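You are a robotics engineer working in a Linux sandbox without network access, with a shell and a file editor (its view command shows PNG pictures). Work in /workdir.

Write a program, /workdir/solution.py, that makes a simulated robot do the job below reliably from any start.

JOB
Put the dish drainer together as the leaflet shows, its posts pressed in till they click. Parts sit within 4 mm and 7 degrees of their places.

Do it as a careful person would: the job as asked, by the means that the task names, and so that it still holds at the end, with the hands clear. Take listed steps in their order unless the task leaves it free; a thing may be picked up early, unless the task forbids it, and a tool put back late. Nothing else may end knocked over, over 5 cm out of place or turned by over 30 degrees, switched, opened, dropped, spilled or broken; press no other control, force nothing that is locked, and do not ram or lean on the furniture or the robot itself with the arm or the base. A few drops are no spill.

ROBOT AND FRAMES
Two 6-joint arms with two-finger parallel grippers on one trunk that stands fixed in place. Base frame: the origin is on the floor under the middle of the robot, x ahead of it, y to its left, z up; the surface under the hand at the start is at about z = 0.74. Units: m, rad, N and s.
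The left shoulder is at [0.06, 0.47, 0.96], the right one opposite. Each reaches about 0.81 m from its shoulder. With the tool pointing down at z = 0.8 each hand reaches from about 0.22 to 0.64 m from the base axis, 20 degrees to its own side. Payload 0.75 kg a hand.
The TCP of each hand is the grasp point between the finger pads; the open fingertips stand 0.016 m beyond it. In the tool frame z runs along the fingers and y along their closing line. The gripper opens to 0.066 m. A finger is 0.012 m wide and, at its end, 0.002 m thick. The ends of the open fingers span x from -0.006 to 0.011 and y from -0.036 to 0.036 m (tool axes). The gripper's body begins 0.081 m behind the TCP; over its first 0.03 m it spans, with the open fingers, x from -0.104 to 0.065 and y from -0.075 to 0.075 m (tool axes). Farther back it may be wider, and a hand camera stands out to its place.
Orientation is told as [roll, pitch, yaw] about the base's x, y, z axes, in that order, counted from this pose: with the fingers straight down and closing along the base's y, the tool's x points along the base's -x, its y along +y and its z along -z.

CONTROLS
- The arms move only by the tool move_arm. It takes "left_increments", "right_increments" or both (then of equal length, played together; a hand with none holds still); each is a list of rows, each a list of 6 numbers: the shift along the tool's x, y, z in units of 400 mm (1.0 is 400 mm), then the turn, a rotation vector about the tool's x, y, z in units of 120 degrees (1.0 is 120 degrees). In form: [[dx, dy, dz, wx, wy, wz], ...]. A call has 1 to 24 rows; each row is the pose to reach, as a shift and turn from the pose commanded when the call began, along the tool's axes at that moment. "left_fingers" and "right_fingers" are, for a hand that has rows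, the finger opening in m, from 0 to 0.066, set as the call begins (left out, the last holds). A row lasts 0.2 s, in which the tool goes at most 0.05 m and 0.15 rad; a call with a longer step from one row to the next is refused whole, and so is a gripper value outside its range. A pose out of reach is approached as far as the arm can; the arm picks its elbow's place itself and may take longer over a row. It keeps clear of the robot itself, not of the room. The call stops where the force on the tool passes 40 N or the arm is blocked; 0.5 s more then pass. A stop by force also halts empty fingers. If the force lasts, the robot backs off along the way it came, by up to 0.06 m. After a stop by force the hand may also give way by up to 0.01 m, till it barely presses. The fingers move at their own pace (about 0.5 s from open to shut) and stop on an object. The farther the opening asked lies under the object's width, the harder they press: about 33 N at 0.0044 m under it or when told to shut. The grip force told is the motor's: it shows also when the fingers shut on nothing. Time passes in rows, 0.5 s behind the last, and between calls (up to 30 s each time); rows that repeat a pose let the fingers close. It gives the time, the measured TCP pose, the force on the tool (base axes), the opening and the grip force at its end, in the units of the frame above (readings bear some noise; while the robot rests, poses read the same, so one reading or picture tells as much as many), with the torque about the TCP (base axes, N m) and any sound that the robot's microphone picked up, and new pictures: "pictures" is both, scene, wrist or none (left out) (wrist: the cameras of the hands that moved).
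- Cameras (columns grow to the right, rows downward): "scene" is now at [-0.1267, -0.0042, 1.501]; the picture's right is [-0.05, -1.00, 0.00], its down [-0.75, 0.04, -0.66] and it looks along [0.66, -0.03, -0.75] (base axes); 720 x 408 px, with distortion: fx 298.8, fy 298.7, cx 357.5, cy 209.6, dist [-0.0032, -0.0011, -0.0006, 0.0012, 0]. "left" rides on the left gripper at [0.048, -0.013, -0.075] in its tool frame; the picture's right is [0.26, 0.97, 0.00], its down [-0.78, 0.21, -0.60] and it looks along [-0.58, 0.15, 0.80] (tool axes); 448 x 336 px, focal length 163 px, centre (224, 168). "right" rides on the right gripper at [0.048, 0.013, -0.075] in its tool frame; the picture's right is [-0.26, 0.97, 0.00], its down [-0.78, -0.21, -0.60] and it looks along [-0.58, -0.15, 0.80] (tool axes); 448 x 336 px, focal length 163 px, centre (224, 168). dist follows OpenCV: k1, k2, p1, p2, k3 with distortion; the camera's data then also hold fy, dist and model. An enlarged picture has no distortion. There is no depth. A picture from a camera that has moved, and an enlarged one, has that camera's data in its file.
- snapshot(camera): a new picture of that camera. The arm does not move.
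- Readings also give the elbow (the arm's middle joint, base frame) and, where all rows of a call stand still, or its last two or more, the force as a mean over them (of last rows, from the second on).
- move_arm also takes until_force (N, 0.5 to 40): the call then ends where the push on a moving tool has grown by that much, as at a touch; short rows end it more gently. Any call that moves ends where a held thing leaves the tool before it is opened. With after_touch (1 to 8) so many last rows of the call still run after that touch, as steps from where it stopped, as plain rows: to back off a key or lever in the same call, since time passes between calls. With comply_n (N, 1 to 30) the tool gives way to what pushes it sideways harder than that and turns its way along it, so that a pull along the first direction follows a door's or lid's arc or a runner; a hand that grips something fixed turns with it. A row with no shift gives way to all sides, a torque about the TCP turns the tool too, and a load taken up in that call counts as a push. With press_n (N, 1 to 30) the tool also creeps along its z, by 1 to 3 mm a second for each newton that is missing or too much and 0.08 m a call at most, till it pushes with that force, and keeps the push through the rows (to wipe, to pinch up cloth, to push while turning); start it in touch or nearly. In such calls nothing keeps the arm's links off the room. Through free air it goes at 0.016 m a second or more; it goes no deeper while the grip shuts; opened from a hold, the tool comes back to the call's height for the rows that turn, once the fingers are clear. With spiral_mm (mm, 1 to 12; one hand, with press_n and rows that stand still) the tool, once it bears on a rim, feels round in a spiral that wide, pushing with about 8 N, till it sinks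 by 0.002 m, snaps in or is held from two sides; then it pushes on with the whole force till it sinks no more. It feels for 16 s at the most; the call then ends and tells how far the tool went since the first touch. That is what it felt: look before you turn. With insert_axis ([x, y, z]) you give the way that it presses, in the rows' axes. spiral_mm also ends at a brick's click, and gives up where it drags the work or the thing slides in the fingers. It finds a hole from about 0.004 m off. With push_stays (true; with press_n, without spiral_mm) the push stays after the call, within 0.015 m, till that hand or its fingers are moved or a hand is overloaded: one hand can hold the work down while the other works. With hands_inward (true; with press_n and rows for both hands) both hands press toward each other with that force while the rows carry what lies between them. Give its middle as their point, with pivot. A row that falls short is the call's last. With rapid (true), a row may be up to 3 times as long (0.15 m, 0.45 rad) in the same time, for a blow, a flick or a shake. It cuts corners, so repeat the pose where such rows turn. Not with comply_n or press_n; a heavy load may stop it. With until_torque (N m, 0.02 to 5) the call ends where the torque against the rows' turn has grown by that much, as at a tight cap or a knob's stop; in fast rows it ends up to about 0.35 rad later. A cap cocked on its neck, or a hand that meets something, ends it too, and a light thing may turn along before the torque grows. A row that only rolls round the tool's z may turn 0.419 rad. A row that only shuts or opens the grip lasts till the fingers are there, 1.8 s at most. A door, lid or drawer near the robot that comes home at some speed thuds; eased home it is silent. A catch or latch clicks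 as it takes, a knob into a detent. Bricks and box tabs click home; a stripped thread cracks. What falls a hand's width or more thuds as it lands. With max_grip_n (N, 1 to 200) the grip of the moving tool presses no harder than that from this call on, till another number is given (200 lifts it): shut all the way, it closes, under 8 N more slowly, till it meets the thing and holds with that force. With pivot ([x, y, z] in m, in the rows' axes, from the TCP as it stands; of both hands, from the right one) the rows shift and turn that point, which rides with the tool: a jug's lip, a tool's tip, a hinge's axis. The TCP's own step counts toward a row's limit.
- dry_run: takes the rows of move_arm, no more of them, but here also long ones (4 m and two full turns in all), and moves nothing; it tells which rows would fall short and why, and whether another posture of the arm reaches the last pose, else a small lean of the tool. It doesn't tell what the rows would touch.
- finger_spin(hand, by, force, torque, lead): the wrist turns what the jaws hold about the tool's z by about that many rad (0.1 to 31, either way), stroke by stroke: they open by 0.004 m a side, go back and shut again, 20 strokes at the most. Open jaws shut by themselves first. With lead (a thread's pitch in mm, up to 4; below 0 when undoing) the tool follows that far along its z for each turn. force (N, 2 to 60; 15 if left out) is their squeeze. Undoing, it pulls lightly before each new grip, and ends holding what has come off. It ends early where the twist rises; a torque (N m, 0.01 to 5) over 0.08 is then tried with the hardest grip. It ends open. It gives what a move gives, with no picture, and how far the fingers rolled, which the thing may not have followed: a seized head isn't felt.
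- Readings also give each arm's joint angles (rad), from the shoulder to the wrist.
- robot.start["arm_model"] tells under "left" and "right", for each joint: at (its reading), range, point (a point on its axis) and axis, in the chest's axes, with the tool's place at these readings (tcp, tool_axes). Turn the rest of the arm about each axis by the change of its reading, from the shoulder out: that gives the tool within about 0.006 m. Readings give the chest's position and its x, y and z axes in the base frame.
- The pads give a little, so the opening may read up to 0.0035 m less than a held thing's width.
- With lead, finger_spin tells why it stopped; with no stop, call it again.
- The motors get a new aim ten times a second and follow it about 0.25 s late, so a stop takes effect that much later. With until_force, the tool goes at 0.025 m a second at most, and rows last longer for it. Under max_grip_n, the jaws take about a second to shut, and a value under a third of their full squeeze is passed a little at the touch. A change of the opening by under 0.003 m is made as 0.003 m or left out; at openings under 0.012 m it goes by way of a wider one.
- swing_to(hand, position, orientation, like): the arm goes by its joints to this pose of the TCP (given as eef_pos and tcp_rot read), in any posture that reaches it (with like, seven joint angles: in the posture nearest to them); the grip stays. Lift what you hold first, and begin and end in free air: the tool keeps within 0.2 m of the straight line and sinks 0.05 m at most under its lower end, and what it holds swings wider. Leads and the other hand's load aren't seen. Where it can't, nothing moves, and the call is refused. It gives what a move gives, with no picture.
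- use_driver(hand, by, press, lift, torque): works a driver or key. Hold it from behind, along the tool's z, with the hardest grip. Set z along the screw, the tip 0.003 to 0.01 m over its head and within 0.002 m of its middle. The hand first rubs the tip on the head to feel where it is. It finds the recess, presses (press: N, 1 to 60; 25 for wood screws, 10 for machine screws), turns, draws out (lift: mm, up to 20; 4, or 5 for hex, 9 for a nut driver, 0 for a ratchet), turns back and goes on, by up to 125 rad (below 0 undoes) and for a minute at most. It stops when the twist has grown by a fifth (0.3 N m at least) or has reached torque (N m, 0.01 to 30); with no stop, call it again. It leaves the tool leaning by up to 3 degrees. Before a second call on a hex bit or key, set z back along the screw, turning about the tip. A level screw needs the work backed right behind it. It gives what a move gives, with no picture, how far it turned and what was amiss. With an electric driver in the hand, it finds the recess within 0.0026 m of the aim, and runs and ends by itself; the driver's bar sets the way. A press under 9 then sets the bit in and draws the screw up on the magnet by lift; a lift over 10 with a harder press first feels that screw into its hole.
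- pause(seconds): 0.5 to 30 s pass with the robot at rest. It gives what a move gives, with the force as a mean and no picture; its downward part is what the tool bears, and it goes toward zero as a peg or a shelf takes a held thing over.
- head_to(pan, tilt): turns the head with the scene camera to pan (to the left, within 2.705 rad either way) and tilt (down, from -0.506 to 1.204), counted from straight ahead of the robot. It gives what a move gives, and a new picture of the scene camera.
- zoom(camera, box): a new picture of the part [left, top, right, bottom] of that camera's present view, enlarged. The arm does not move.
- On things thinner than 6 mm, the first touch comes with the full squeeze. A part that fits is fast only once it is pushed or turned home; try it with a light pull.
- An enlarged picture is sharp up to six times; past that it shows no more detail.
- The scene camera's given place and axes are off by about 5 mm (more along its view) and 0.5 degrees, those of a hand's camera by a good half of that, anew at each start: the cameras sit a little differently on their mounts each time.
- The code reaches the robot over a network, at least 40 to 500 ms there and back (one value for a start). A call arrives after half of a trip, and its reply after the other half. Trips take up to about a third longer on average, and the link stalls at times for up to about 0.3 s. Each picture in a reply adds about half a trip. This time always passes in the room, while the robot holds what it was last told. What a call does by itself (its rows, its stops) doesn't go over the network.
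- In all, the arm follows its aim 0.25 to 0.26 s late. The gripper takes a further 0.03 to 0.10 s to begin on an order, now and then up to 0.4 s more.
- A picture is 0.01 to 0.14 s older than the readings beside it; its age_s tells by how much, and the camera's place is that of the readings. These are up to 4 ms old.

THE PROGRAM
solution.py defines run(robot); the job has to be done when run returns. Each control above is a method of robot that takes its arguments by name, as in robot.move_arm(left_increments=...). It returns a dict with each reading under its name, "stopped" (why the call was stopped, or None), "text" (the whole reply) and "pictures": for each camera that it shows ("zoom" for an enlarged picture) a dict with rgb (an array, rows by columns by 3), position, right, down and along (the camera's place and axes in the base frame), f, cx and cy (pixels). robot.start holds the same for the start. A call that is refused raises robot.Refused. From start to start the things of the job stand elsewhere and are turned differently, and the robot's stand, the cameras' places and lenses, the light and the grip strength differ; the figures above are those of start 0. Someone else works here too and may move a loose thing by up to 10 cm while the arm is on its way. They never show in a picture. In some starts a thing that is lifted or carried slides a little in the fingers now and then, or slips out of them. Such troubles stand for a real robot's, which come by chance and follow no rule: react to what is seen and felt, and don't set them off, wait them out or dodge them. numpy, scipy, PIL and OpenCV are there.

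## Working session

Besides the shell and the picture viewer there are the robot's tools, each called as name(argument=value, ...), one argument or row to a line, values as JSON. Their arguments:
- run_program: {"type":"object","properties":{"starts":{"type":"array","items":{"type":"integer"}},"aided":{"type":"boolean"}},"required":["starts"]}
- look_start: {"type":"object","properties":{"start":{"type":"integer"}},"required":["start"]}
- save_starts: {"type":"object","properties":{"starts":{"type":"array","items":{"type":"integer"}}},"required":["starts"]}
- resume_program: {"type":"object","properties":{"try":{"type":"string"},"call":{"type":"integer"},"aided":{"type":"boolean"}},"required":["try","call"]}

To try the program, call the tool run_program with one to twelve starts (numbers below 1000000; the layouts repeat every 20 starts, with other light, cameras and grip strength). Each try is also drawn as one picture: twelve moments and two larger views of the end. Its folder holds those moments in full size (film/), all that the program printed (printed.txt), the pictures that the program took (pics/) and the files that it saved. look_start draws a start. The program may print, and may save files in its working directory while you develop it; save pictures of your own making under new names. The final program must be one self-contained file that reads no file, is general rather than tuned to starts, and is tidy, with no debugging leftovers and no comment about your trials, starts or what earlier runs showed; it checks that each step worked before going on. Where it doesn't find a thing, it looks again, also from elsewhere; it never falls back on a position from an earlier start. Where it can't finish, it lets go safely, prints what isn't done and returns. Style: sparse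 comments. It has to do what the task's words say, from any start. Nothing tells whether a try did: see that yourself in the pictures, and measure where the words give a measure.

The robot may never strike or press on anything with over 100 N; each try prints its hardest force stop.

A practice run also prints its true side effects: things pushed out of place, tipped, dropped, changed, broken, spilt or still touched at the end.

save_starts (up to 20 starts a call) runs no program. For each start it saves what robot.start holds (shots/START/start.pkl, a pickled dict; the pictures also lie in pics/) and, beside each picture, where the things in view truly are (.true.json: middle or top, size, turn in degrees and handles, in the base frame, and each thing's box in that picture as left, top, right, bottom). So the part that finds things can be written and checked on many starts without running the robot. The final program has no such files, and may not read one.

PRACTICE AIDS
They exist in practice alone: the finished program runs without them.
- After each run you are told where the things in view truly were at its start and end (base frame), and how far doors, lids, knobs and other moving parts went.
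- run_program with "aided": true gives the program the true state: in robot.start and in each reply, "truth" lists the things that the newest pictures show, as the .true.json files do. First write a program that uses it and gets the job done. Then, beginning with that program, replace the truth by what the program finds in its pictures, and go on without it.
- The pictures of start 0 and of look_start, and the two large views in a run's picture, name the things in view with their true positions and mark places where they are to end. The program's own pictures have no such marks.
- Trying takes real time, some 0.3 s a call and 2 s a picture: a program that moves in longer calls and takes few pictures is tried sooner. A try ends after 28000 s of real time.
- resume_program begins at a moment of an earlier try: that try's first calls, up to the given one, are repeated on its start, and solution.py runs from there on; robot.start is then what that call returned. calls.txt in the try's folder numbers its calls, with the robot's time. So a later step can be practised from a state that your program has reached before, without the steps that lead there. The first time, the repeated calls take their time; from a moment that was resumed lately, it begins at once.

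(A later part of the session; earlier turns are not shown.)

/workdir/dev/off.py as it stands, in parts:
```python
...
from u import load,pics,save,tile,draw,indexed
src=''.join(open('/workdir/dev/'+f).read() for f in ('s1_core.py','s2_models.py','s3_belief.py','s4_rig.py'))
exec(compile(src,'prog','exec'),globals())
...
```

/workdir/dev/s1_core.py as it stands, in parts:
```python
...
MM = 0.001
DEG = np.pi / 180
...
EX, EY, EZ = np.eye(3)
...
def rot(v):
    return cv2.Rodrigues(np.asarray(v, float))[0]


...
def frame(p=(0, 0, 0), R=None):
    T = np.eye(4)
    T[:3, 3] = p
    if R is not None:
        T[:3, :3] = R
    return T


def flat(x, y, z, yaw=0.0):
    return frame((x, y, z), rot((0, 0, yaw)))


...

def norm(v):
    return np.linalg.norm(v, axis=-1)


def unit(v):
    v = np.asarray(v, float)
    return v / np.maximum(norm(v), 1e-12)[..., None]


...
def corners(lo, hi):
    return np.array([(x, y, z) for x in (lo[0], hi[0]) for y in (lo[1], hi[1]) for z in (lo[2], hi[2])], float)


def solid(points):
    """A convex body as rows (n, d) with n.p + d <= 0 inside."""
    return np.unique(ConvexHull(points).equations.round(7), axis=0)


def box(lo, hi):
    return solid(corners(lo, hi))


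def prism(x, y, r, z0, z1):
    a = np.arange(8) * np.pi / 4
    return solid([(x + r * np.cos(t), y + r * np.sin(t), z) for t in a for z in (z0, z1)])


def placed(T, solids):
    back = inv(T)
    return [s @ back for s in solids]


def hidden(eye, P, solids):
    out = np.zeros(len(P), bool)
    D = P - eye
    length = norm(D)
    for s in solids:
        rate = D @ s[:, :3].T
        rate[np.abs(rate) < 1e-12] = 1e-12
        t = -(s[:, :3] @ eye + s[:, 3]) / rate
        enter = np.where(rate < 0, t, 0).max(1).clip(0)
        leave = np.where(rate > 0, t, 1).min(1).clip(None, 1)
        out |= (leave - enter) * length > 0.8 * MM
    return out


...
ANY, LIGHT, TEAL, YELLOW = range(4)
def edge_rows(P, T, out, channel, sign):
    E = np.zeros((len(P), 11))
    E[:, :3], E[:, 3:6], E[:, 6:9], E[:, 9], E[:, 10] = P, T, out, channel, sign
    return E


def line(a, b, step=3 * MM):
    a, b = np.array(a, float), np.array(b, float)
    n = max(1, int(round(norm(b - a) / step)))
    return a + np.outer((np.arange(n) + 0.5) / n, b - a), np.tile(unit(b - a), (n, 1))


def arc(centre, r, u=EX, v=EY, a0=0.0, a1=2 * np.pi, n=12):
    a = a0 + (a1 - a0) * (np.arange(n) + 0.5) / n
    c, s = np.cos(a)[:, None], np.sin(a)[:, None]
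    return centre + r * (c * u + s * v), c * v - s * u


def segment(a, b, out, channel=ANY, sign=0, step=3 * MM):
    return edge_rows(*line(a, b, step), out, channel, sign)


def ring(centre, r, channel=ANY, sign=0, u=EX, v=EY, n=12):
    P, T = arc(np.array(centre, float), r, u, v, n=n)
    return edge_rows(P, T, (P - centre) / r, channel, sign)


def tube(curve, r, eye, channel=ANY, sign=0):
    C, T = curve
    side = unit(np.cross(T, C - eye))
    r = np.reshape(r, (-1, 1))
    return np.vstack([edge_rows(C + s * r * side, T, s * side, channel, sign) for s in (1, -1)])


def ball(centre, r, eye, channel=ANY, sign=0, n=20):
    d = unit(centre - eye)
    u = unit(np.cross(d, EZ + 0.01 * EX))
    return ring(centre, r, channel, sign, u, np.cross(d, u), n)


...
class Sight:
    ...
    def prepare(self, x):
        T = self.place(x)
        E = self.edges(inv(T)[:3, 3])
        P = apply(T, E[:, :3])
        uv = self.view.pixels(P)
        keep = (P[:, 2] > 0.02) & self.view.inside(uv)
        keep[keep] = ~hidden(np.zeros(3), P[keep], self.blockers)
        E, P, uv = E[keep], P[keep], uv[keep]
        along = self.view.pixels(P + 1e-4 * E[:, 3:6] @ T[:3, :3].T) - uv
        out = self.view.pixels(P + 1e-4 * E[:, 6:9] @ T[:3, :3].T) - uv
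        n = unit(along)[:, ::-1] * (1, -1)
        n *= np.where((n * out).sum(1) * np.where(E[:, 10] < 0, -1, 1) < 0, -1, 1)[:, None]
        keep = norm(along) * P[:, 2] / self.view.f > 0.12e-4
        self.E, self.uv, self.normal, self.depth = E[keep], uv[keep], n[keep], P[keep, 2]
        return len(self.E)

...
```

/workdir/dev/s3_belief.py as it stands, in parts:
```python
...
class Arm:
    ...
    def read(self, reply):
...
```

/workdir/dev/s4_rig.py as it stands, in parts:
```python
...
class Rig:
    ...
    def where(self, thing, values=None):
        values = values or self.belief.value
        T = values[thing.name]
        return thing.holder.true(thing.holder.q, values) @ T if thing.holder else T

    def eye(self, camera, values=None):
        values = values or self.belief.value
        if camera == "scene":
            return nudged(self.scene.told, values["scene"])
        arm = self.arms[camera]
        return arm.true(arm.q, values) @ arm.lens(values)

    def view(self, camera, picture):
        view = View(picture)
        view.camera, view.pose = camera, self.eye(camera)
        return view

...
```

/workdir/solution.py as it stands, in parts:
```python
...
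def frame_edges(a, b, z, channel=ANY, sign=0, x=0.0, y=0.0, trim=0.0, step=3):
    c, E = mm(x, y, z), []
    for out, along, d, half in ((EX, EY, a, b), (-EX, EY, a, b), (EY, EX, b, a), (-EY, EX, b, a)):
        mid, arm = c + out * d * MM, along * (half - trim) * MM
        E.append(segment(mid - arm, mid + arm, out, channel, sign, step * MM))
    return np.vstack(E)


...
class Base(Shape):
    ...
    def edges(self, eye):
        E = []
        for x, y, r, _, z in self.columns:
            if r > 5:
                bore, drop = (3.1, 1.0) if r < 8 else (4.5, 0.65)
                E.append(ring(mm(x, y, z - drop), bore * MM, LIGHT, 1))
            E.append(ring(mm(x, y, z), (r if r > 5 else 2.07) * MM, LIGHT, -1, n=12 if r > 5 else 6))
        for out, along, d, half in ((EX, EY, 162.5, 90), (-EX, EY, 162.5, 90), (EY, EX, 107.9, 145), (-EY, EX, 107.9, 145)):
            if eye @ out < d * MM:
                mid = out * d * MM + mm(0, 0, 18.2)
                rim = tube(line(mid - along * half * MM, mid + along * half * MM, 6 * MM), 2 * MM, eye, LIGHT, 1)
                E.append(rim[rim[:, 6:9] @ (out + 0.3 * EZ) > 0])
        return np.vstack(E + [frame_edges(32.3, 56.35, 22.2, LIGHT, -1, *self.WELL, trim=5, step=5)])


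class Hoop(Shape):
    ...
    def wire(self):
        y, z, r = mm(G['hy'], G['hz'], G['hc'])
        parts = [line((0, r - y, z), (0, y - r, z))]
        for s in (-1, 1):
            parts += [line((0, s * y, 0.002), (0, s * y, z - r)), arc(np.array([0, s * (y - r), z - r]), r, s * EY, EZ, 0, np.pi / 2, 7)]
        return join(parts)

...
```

View /workdir/pics/a.png

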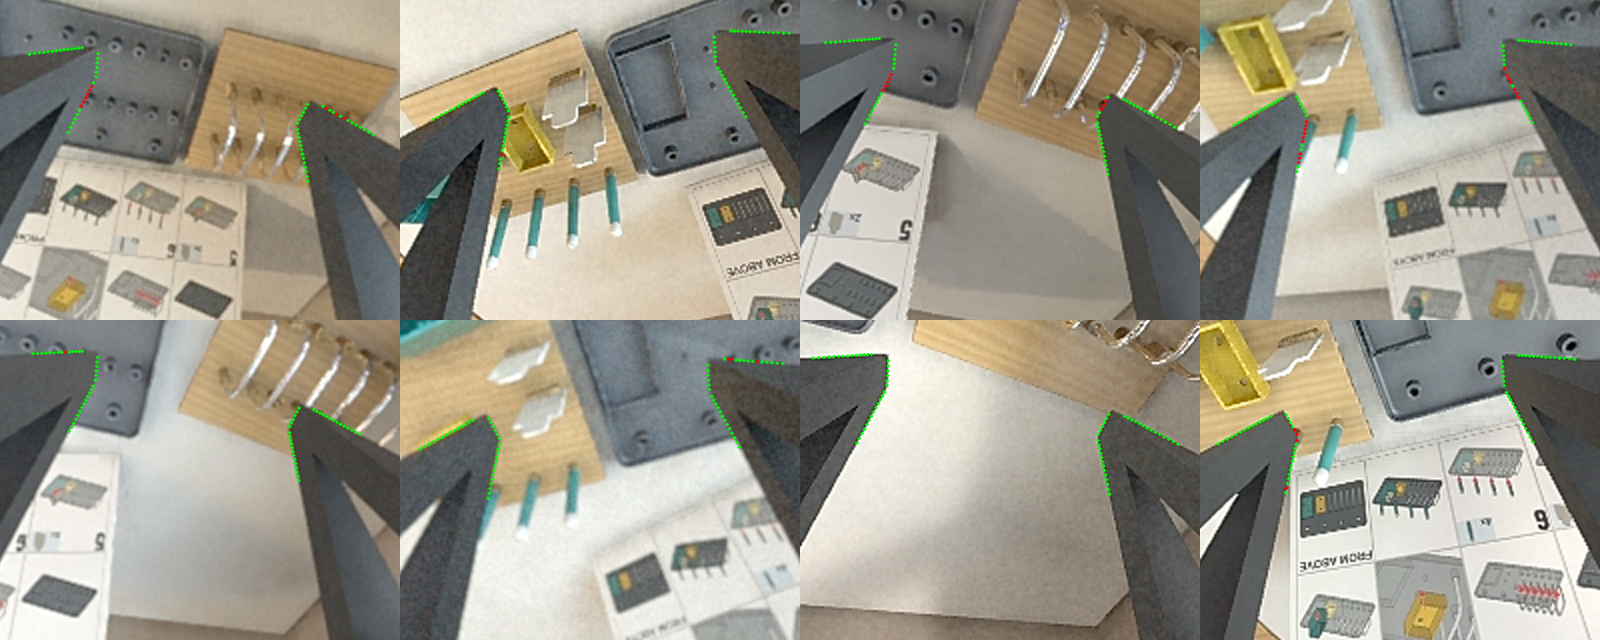

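```bash
cd /workdir/dev; mkdir -p old; cp s*.py old/; cat > s2_models.py <<'E'


# ---------------------------------------------------------------- the gripper

def mm(*v):
    return np.array(v, float) * MM


def slab(lo, hi, step=5):
    """Points on the surface of a box given in mm."""
    axes = [np.linspace(a, b, int(np.ceil((b - a) / step)) + 1) for a, b in zip(lo, hi)]
    P = np.stack(np.meshgrid(*axes), -1).reshape(-1, 3)
    return P[((P == lo) | (P == hi)).any(1)] * MM


def rod(a, b, r):
    cube = corners(-r * np.ones(3), r * np.ones(3))
    return solid(np.vstack([a + cube, b + cube]))


class Gripper:
    """In the tool's frame; the finger is the one on the +y side, with its pad at y = 0."""
    PAD = 3.0
    tip = mm((-2, 0, 16), (9, 0, 16), (-2, 3, 16), (9, 3.5, 16))
    knuckle = mm((-19, 0, -30), (26, 0, -30), (-12, 24, -30), (19, 24, -30))
    root = corners(mm(-22, 0, -81), mm(27, 27, -30))
    boxes = [((-30, -75, -112), (32, 75, -81)), ((-110, -24, -140), (-30, 24, -81)),
             ((36, -24, -98), (66, 24, -68)), ((-38, -38, -235), (38, 38, -112))]
    finger = [solid(np.vstack([tip, knuckle])), solid(root)]
    body = [box(mm(*lo), mm(*hi)) for lo, hi in boxes]
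    body_cloud = np.vstack([slab(lo, hi, 12) for lo, hi in boxes])

    @classmethod
    def both(cls, P, width):
        P = P + width / 2 * EY
        return np.vstack([P, P * (1, -1, 1)])

    @classmethod
    def fingers(cls, width):
        solids = placed(frame(width / 2 * EY), cls.finger)
        return solids + [s * (1, -1, 1, 1) for s in solids]

    @classmethod
    def outline(cls, width):
        return np.vstack([cls.both(np.vstack([cls.tip, cls.knuckle, cls.root]), width)]
                         + [corners(mm(*lo), mm(*hi)) for lo, hi in cls.boxes])

    @classmethod
    def cloud(cls, width):
        t = np.linspace(0, 1, 12)[:, None, None]
        rings = (1 - t) * cls.tip + t * cls.knuckle
        P = np.vstack([rings.reshape(-1, 3), ((rings + rings[:, [1, 3, 0, 2]]) / 2).reshape(-1, 3), slab((-22, 0, -81), (27, 27, -30), 9)])
        return np.vstack([cls.both(P, width), cls.body_cloud])

    @classmethod
    def distance(cls, P, width):
        """How near the points come to the gripper."""
        P = P[(np.abs(P - mm(-22, 0, -110)) < mm(120, 110, 160)).all(1)]
        folded = np.c_[P[:, 0], np.abs(P[:, 1]) - width / 2, P[:, 2]]
        return min(distance(folded, cls.finger), distance(P[P[:, 2] < -0.035], cls.body))

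    @staticmethod
    def edges(width):
        E = []
        for s in (1, -1):
            near, far = mm(8.0, s * 3.45, 16) + s * width / 2 * EY, mm(-1.3, 0, 16) + s * width / 2 * EY
            back, inner = mm(4.3, s * 7.8, -20), mm(-7.07, s * 2.0, -20)
            E.append(segment(near + 0.05 * back, near + back, (1, 0.3 * s, 0), LIGHT, 1, 1.5 * MM))
            E.append(segment(far + 0.05 * inner, far + inner, -s * EY, LIGHT, 1, 1.5 * MM))
            E.append(segment(far, far + mm(9, 0, 0), (0, -s, 0.3), LIGHT, 1, 1.5 * MM))
        return np.vstack(E)


# ---------------------------------------------------------------- the kit
# Sizes in mm. Each thing's origin is the middle of its underside.

def join(curves):
    return tuple(np.vstack(c) for c in zip(*curves))


def column(x, y, r, z0, z1):
    return np.vstack([arc(mm(x, y, z), r * MM, n=8)[0] for z in np.linspace(z0, z1, int((z1 - z0) / 5) + 2)])


def walls(a, b, z0, z1, t, x=0.0, y=0.0):
    return [((x - a, y - b, z0), (x - a + t, y + b, z1)), ((x + a - t, y - b, z0), (x + a, y + b, z1)),
            ((x - a, y - b, z0), (x + a, y - b + t, z1)), ((x - a, y + b - t, z0), (x + a, y + b, z1))]


def box_edges(eye, lo, hi, channel, sign, step=3):
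    """The outline of a box in `channel`, and its creases in any."""
    lo, hi, E = mm(*lo), mm(*hi), []
    for k in range(3):
        i, j = (k + 1) % 3, (k + 2) % 3
        for si in (-1, 1):
            for sj in (-1, 1):
                a, b, out = lo.copy(), hi.copy(), np.zeros(3)
                a[i] = b[i] = hi[i] if si > 0 else lo[i]
                a[j] = b[j] = hi[j] if sj > 0 else lo[j]
                out[i], out[j] = si, sj
                facing = int(si * (eye[i] - a[i]) > 0) + int(sj * (eye[j] - a[j]) > 0)
                if facing:
                    E.append(segment(a, b, out, *((channel, sign) if facing == 1 else (ANY, 0)), step * MM))
    return np.vstack(E)


def frame_edges(a, b, z, channel=ANY, sign=0, x=0.0, y=0.0, trim=0.0, step=3):
    c, E = mm(x, y, z), []
    for out, along, d, half in ((EX, EY, a, b), (-EX, EY, a, b), (EY, EX, b, a), (-EY, EX, b, a)):
        mid, arm = c + out * d * MM, along * (half - trim) * MM
        E.append(segment(mid - arm, mid + arm, out, channel, sign, step * MM))
    return np.vstack(E)


class Grasp:
    """The tool's pose in a thing's frame, for fingers that close along `closing` on `point`."""

    def __init__(self, point, closing, approach, width, cost, depth=4.0, slack=8.0):
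        R = np.c_[np.cross(closing, approach), closing, approach]
        self.pad = mm(Gripper.PAD, 0, depth)
        self.pose = frame(mm(*point) - R @ self.pad, R)
        self.width = width * MM
        self.opening = min((width + 2 * slack) * MM, 0.066)
        self.cost = cost + 0.5 * (np.arccos(np.clip(-approach[2], -1, 1)) / (35 * DEG)) ** 2


def fan(point, closing, width, cost, pitches, approach=-EZ, **options):
    """Grasps that lean about the closing line, with the hand either way round."""
    return [Grasp(point, s * closing, rot(p * DEG * closing) @ approach, width, cost, **options) for p in pitches for s in (1, -1)]


class Shape:
    boxes, columns, floors = (), (), ()
    folds = 2
    trust = 0.6

    def __init__(self):
        self.solids = [box(mm(*lo), mm(*hi)) for lo, hi in list(self.boxes) + list(self.floors)]
        self.solids += [prism(*mm(x, y, r, z0, z1 - 1.2)) for x, y, r, z0, z1 in self.columns]
        self.cloud = np.vstack([slab(*b) for b in self.boxes] + [column(*c) for c in self.columns])
        self.measure()

    def measure(self):
        self.flats = [box(mm(*lo), mm(*hi)) for lo, hi in self.floors]
        P = np.vstack([self.cloud] + [corners(mm(*lo), mm(*hi)) for lo, hi in self.floors])
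        self.hull = P[ConvexHull(P).vertices]
        self.envelope = solid(self.hull)
        self.middle = (P.min(0) + P.max(0)) / 2
        self.turns = np.array([flat(0, 0, 0, 2 * np.pi * k / self.folds) for k in range(self.folds)])
        self.grasps = self.holds()

    def holds(self):
        return []

    def visible(self, eye):
        E = self.edges(eye)
        return E[~hidden(eye, E[:, :3], self.solids)]


class Base(Shape):
    HOOPS = [(-144.2 + 30 * k, -31.9) for k in range(6)]
    POSTS = [(-127.2 + 84 * k, 74.1) for k in range(4)]
    PEGS, WELL, FLOOR = (55.0, -31.9), (123.1, -31.9), 8.0
    floors = [((-163, -108, 0), (163, 108, FLOOR))]
    boxes = walls(164, 109, 0, 19, 3) + walls(31.5, 55.5, FLOOR, 21.5, 2, *WELL)
    columns = ([(x, y + s, 7.3, 8, 26) for x, y in HOOPS for s in (-45, 45)] + [(x, y, 9.4, 8, 24) for x, y in POSTS]
               + [(55.0, -31.9 + s, 3, 8, 20) for s in (-24, 24)])
    folds, trust = 1, 0.5

    def edges(self, eye):
        E = []
        for x, y, r, _, z in self.columns:
            if r > 5:
                bore, drop = (3.1, 1.0) if r < 8 else (4.5, 0.65)
                E.append(ring(mm(x, y, z - drop), bore * MM, LIGHT, 1))
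            E.append(ring(mm(x, y, z), (r if r > 5 else 2.07) * MM, LIGHT, -1, n=12 if r > 5 else 6))
        for out, along, d, half in ((EX, EY, 162.5, 90), (-EX, EY, 162.5, 90), (EY, EX, 107.9, 145), (-EY, EX, 107.9, 145)):
            if eye @ out < d * MM:
                mid = out * d * MM + mm(0, 0, 18.2)
                rim = tube(line(mid - along * half * MM, mid + along * half * MM, 6 * MM), 2 * MM, eye, LIGHT, 1)
                E.append(rim[rim[:, 6:9] @ (out + 0.3 * EZ) > 0])
        return np.vstack(E + [frame_edges(32.3, 56.35, 22.2, LIGHT, -1, *self.WELL, trim=5, step=5)])


class Hoop(Shape):
    feet = mm((0, 45, 0), (0, -45, 0))
    trust = 0.4

    def __init__(self):
        y, z, r = mm(45, 85, 16.7)
        parts = [line((0, r - y, z), (0, y - r, z))]
        for s in (-1, 1):
            parts += [line((0, s * y, 0.002), (0, s * y, z - r)), arc(np.array([0, s * (y - r), z - r]), r, s * EY, EZ, 0, np.pi / 2, 7)]
        self.wire = join(parts)
        self.cloud = np.vstack([self.wire[0] + 3 * MM * d for d in (EX, -EX, EY, -EY, EZ)] + [self.feet])
        path = mm((0, -45, 0), (0, -45, 74), (0, -34, 85), (0, 34, 85), (0, 45, 74), (0, 45, 0))
        self.solids = [rod(a, b, 2.2 * MM) for a, b in zip(path, path[1:])]
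        self.measure()

    def holds(self):
        grasps = []
        for y, cost, rolls in ((0, 0.0, range(0, 37, 12)), (22, 0.6, range(-36, 37, 12))):
            for roll in rolls:
                R = rot(roll * DEG * EY)
                grasps += fan((0, y, 85), R @ EX, 6, cost, range(-48, 49, 12), R @ -EZ)
        return grasps

    def edges(self, eye):
        return tube(self.wire, 2.95 * MM, eye)

    def visible(self, eye):
        return self.edges(eye)


class Dish(Shape):
    boxes = walls(25, 42, 0, 26, 2.8) + [((-25, -42, 0), (25, 42, 2.5))]
    feet = mm((0, 24, 3), (0, -24, 3))

    def holds(self):
        pitches = range(-48, 49, 12)
        return (fan((23.5, 0, 19), EX, 3, 0.0, pitches, depth=7) + fan((0, 40.5, 19), EY, 3, 0.3, pitches, depth=7)
                + fan((0, 0, 15), EX, 50, 0.0, pitches, depth=7))

    def edges(self, eye):
        return np.vstack([box_edges(eye, (-25.05, -42.1, 0), (25.05, 42.1, 26), YELLOW, -1), frame_edges(22.1, 39.1, 26)]
                         + [ring(mm(0, y, 3), 4.85 * MM, YELLOW, 1) for y in (-24, 24)])


class Cup(Shape):
    SLOTS = (-17.0, 17.0)
    boxes = (walls(28, 52, 0, 80, 2.8) + [((-28, -52, 0), (28, 52, 2.5))]
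             + [((x - 2, y - 4, 3), (x + 2, y + 4, 79)) for x in (-23, 23) for y in SLOTS])
    feet = mm((25, 49, 80), (-25, 49, 80), (25, -49, 80), (-25, -49, 80))

    def holds(self):
        pitches = range(-48, 49, 12)
        return (fan((0, 0, 62), EX, 56, 0.0, pitches) + fan((0, 28, 62), EX, 56, 0.6, pitches)
                + fan((26.5, 0, 71), EX, 3, 0.8, pitches, depth=6) + fan((0, 50.5, 71), EY, 3, 1.0, pitches, depth=6))

    def edges(self, eye):
        return np.vstack([box_edges(eye, (-28, -52, 0), (28, 52, 80), TEAL, -1), frame_edges(25.1, 49.1, 80)])


class Divider(Shape):
    boxes = [((-24.4, -1.4, 0), (24.4, 1.4, 73.5)), ((-12, -1.4, 73.5), (12, 1.4, 98))]
    feet = mm((24, 0, 0), (-24, 0, 0), (24, 0, 74), (-24, 0, 74))
    trust = 0.5

    def holds(self):
        return fan((0, 0, 90), EY, 3, 0.0, range(-60, 61, 10), depth=6)

    def edges(self, eye):
        w, z, t, r, h, b = mm(24.5, 73.8, 13, 7.2, 100, 1.5)
        parts = [(line((r - t, 0, h), (t - r, 0, h), 2 * MM), EZ), (line((0.004 - w, 0, 0), (w - 0.004, 0, 0)), -EZ)]
        for s in (-1, 1):
            bend = arc(np.array([s * (t - r), 0, h - r]), r, s * EX, EZ, 0, np.pi / 2, 4)
            parts += [(line((s * w, 0, 0.004), (s * w, 0, z)), s * EX), (line((s * w, 0, z), (s * t, 0, z), 2 * MM), EZ),
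                      (line((s * t, 0, z), (s * t, 0, h - r), 2 * MM), s * EX), (bend, unit(bend[0] - (s * (t - r), 0, h - r)))]
        E = np.vstack([edge_rows(P, T, out, ANY, 0) for (P, T), out in parts])
        near = 1.0 if eye[1] > 0 else -1.0
        side = np.where(((eye - E[:, :3]) * E[:, 6:9]).sum(1) > 0, -near, near)
        E[:, 1], E[:, 7] = side * b, side
        return E


class Post(Shape):
    columns = [(0, 0, 4, 0, 14), (0, 0, 6.8, 14, 98), (0, 0, 7.5, 98, 108), (0, 0, 4, 108, 111)]
    feet = mm((0, 0, 0), (0, 0, 20))
    folds, trust = 24, 0.5

    def holds(self):
        pitches = range(-60, 61, 10)
        return [g for z, cost in ((84, 0.0), (48, 0.3)) for g in fan((0, 0, z), EY, 13.5, cost, pitches)[::2]]

    def edges(self, eye):
        shaft = line(mm(0, 0, 16), mm(0, 0, 94), 3.3 * MM)
        top = ball(mm(0, 0, 103.3), 7.8 * MM, eye)
        pin = tube(line(mm(0, 0, 2), mm(0, 0, 12), 2 * MM), 4 * MM, eye, TEAL, -1)
        return np.vstack([tube(shaft, np.linspace(7.25, 6.3, len(shaft[0])) * MM, eye, TEAL, -1), top[top[:, 8] > -0.55], pin])


class HoopBoard(Shape):
    HOOPS = [(-90 + 36 * k, 0) for k in range(6)]
    floors = [((-119, -119, 0), (119, 119, 10))]
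    columns = [(x, s, 6.8, 10, 36) for x, _ in HOOPS for s in (-45, 45)]
    trust = 0.4

    def edges(self, eye):
        E = [box_edges(eye, (-119.6, -119.6, 0), (119.6, 119.6, 9.8), YELLOW, -1, 8)]
        for x, y, r, _, z in self.columns:
            E += [ring(mm(x, y, z), r * MM, n=8), tube(line(mm(x, y, 14), mm(x, y, 34), 7 * MM), r * MM, eye)]
        return np.vstack(E)


class PostBoard(Shape):
    POSTS = [(-84.5 + 56 * k, 84.5) for k in range(4)]
    DIVIDERS = [(-88, -73), (-88, -21)]
    floors = HoopBoard.floors
    boxes = [((x - 19.5, y - 7, 10), (x + 19.5, y + 7, 27)) for x, y in DIVIDERS]
    columns = [(x, y, 8, 10, 28) for x, y in POSTS]
    folds, trust = 1, 0.4

    def edges(self, eye):
        return np.vstack([box_edges(eye, (-119.6, -119.6, 0), (119.6, 119.6, 9.8), YELLOW, -1, 8)]
                         + [box_edges(eye, lo, hi, ANY, 0, 5) for lo, hi in self.boxes])
E
python - <<'E'
s=open('s1_core.py').read()
s=s.replace('''def hidden(eye, P, solids):''','''def distance(P, solids):
    """The least distance of the points from the bodies (a little short near corners)."""
    return min((s[:, :3] @ P.T + s[:, 3:]).max(0).min() for s in solids) if len(P) and solids else 1.0


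def hidden(eye, P, solids):''')
s=s.replace('''def norm(v):''','''def along(T, dz):
    return T @ frame(dz * EZ)


def norm(v):''')
s=s.replace("along = self.view.pixels","tangent = self.view.pixels").replace("unit(along)[:, ::-1]","unit(tangent)[:, ::-1]").replace("norm(along) * P","norm(tangent) * P")
open('s1_core.py','w').write(s)
s=open('s2_models.py').read()
s=s.replace("for out, along, d, half","for out, run, d, half").replace("along * (half - trim)","run * (half - trim)").replace("mid - along * half * MM, mid + along * half * MM","mid - run * half * MM, mid + run * half * MM")
open('s2_models.py','w').write(s)
E
grep -n "along" s2_models.py s1_core.py
```

```text
s2_models.py:116:    """The tool's pose in a thing's frame, for fingers that close along `closing` on `point`."""
s1_core.py:53:    """T shifted and turned about its own origin, along the outer frame's axes."""
s1_core.py:66:def along(T, dz):
s1_core.py:190:        axes = np.array([picture[k] for k in ("right", "down", "along")], float).T
s1_core.py:309:        """For each point the distance along its normal to the picture's edge, and how clear that edge is."""
```

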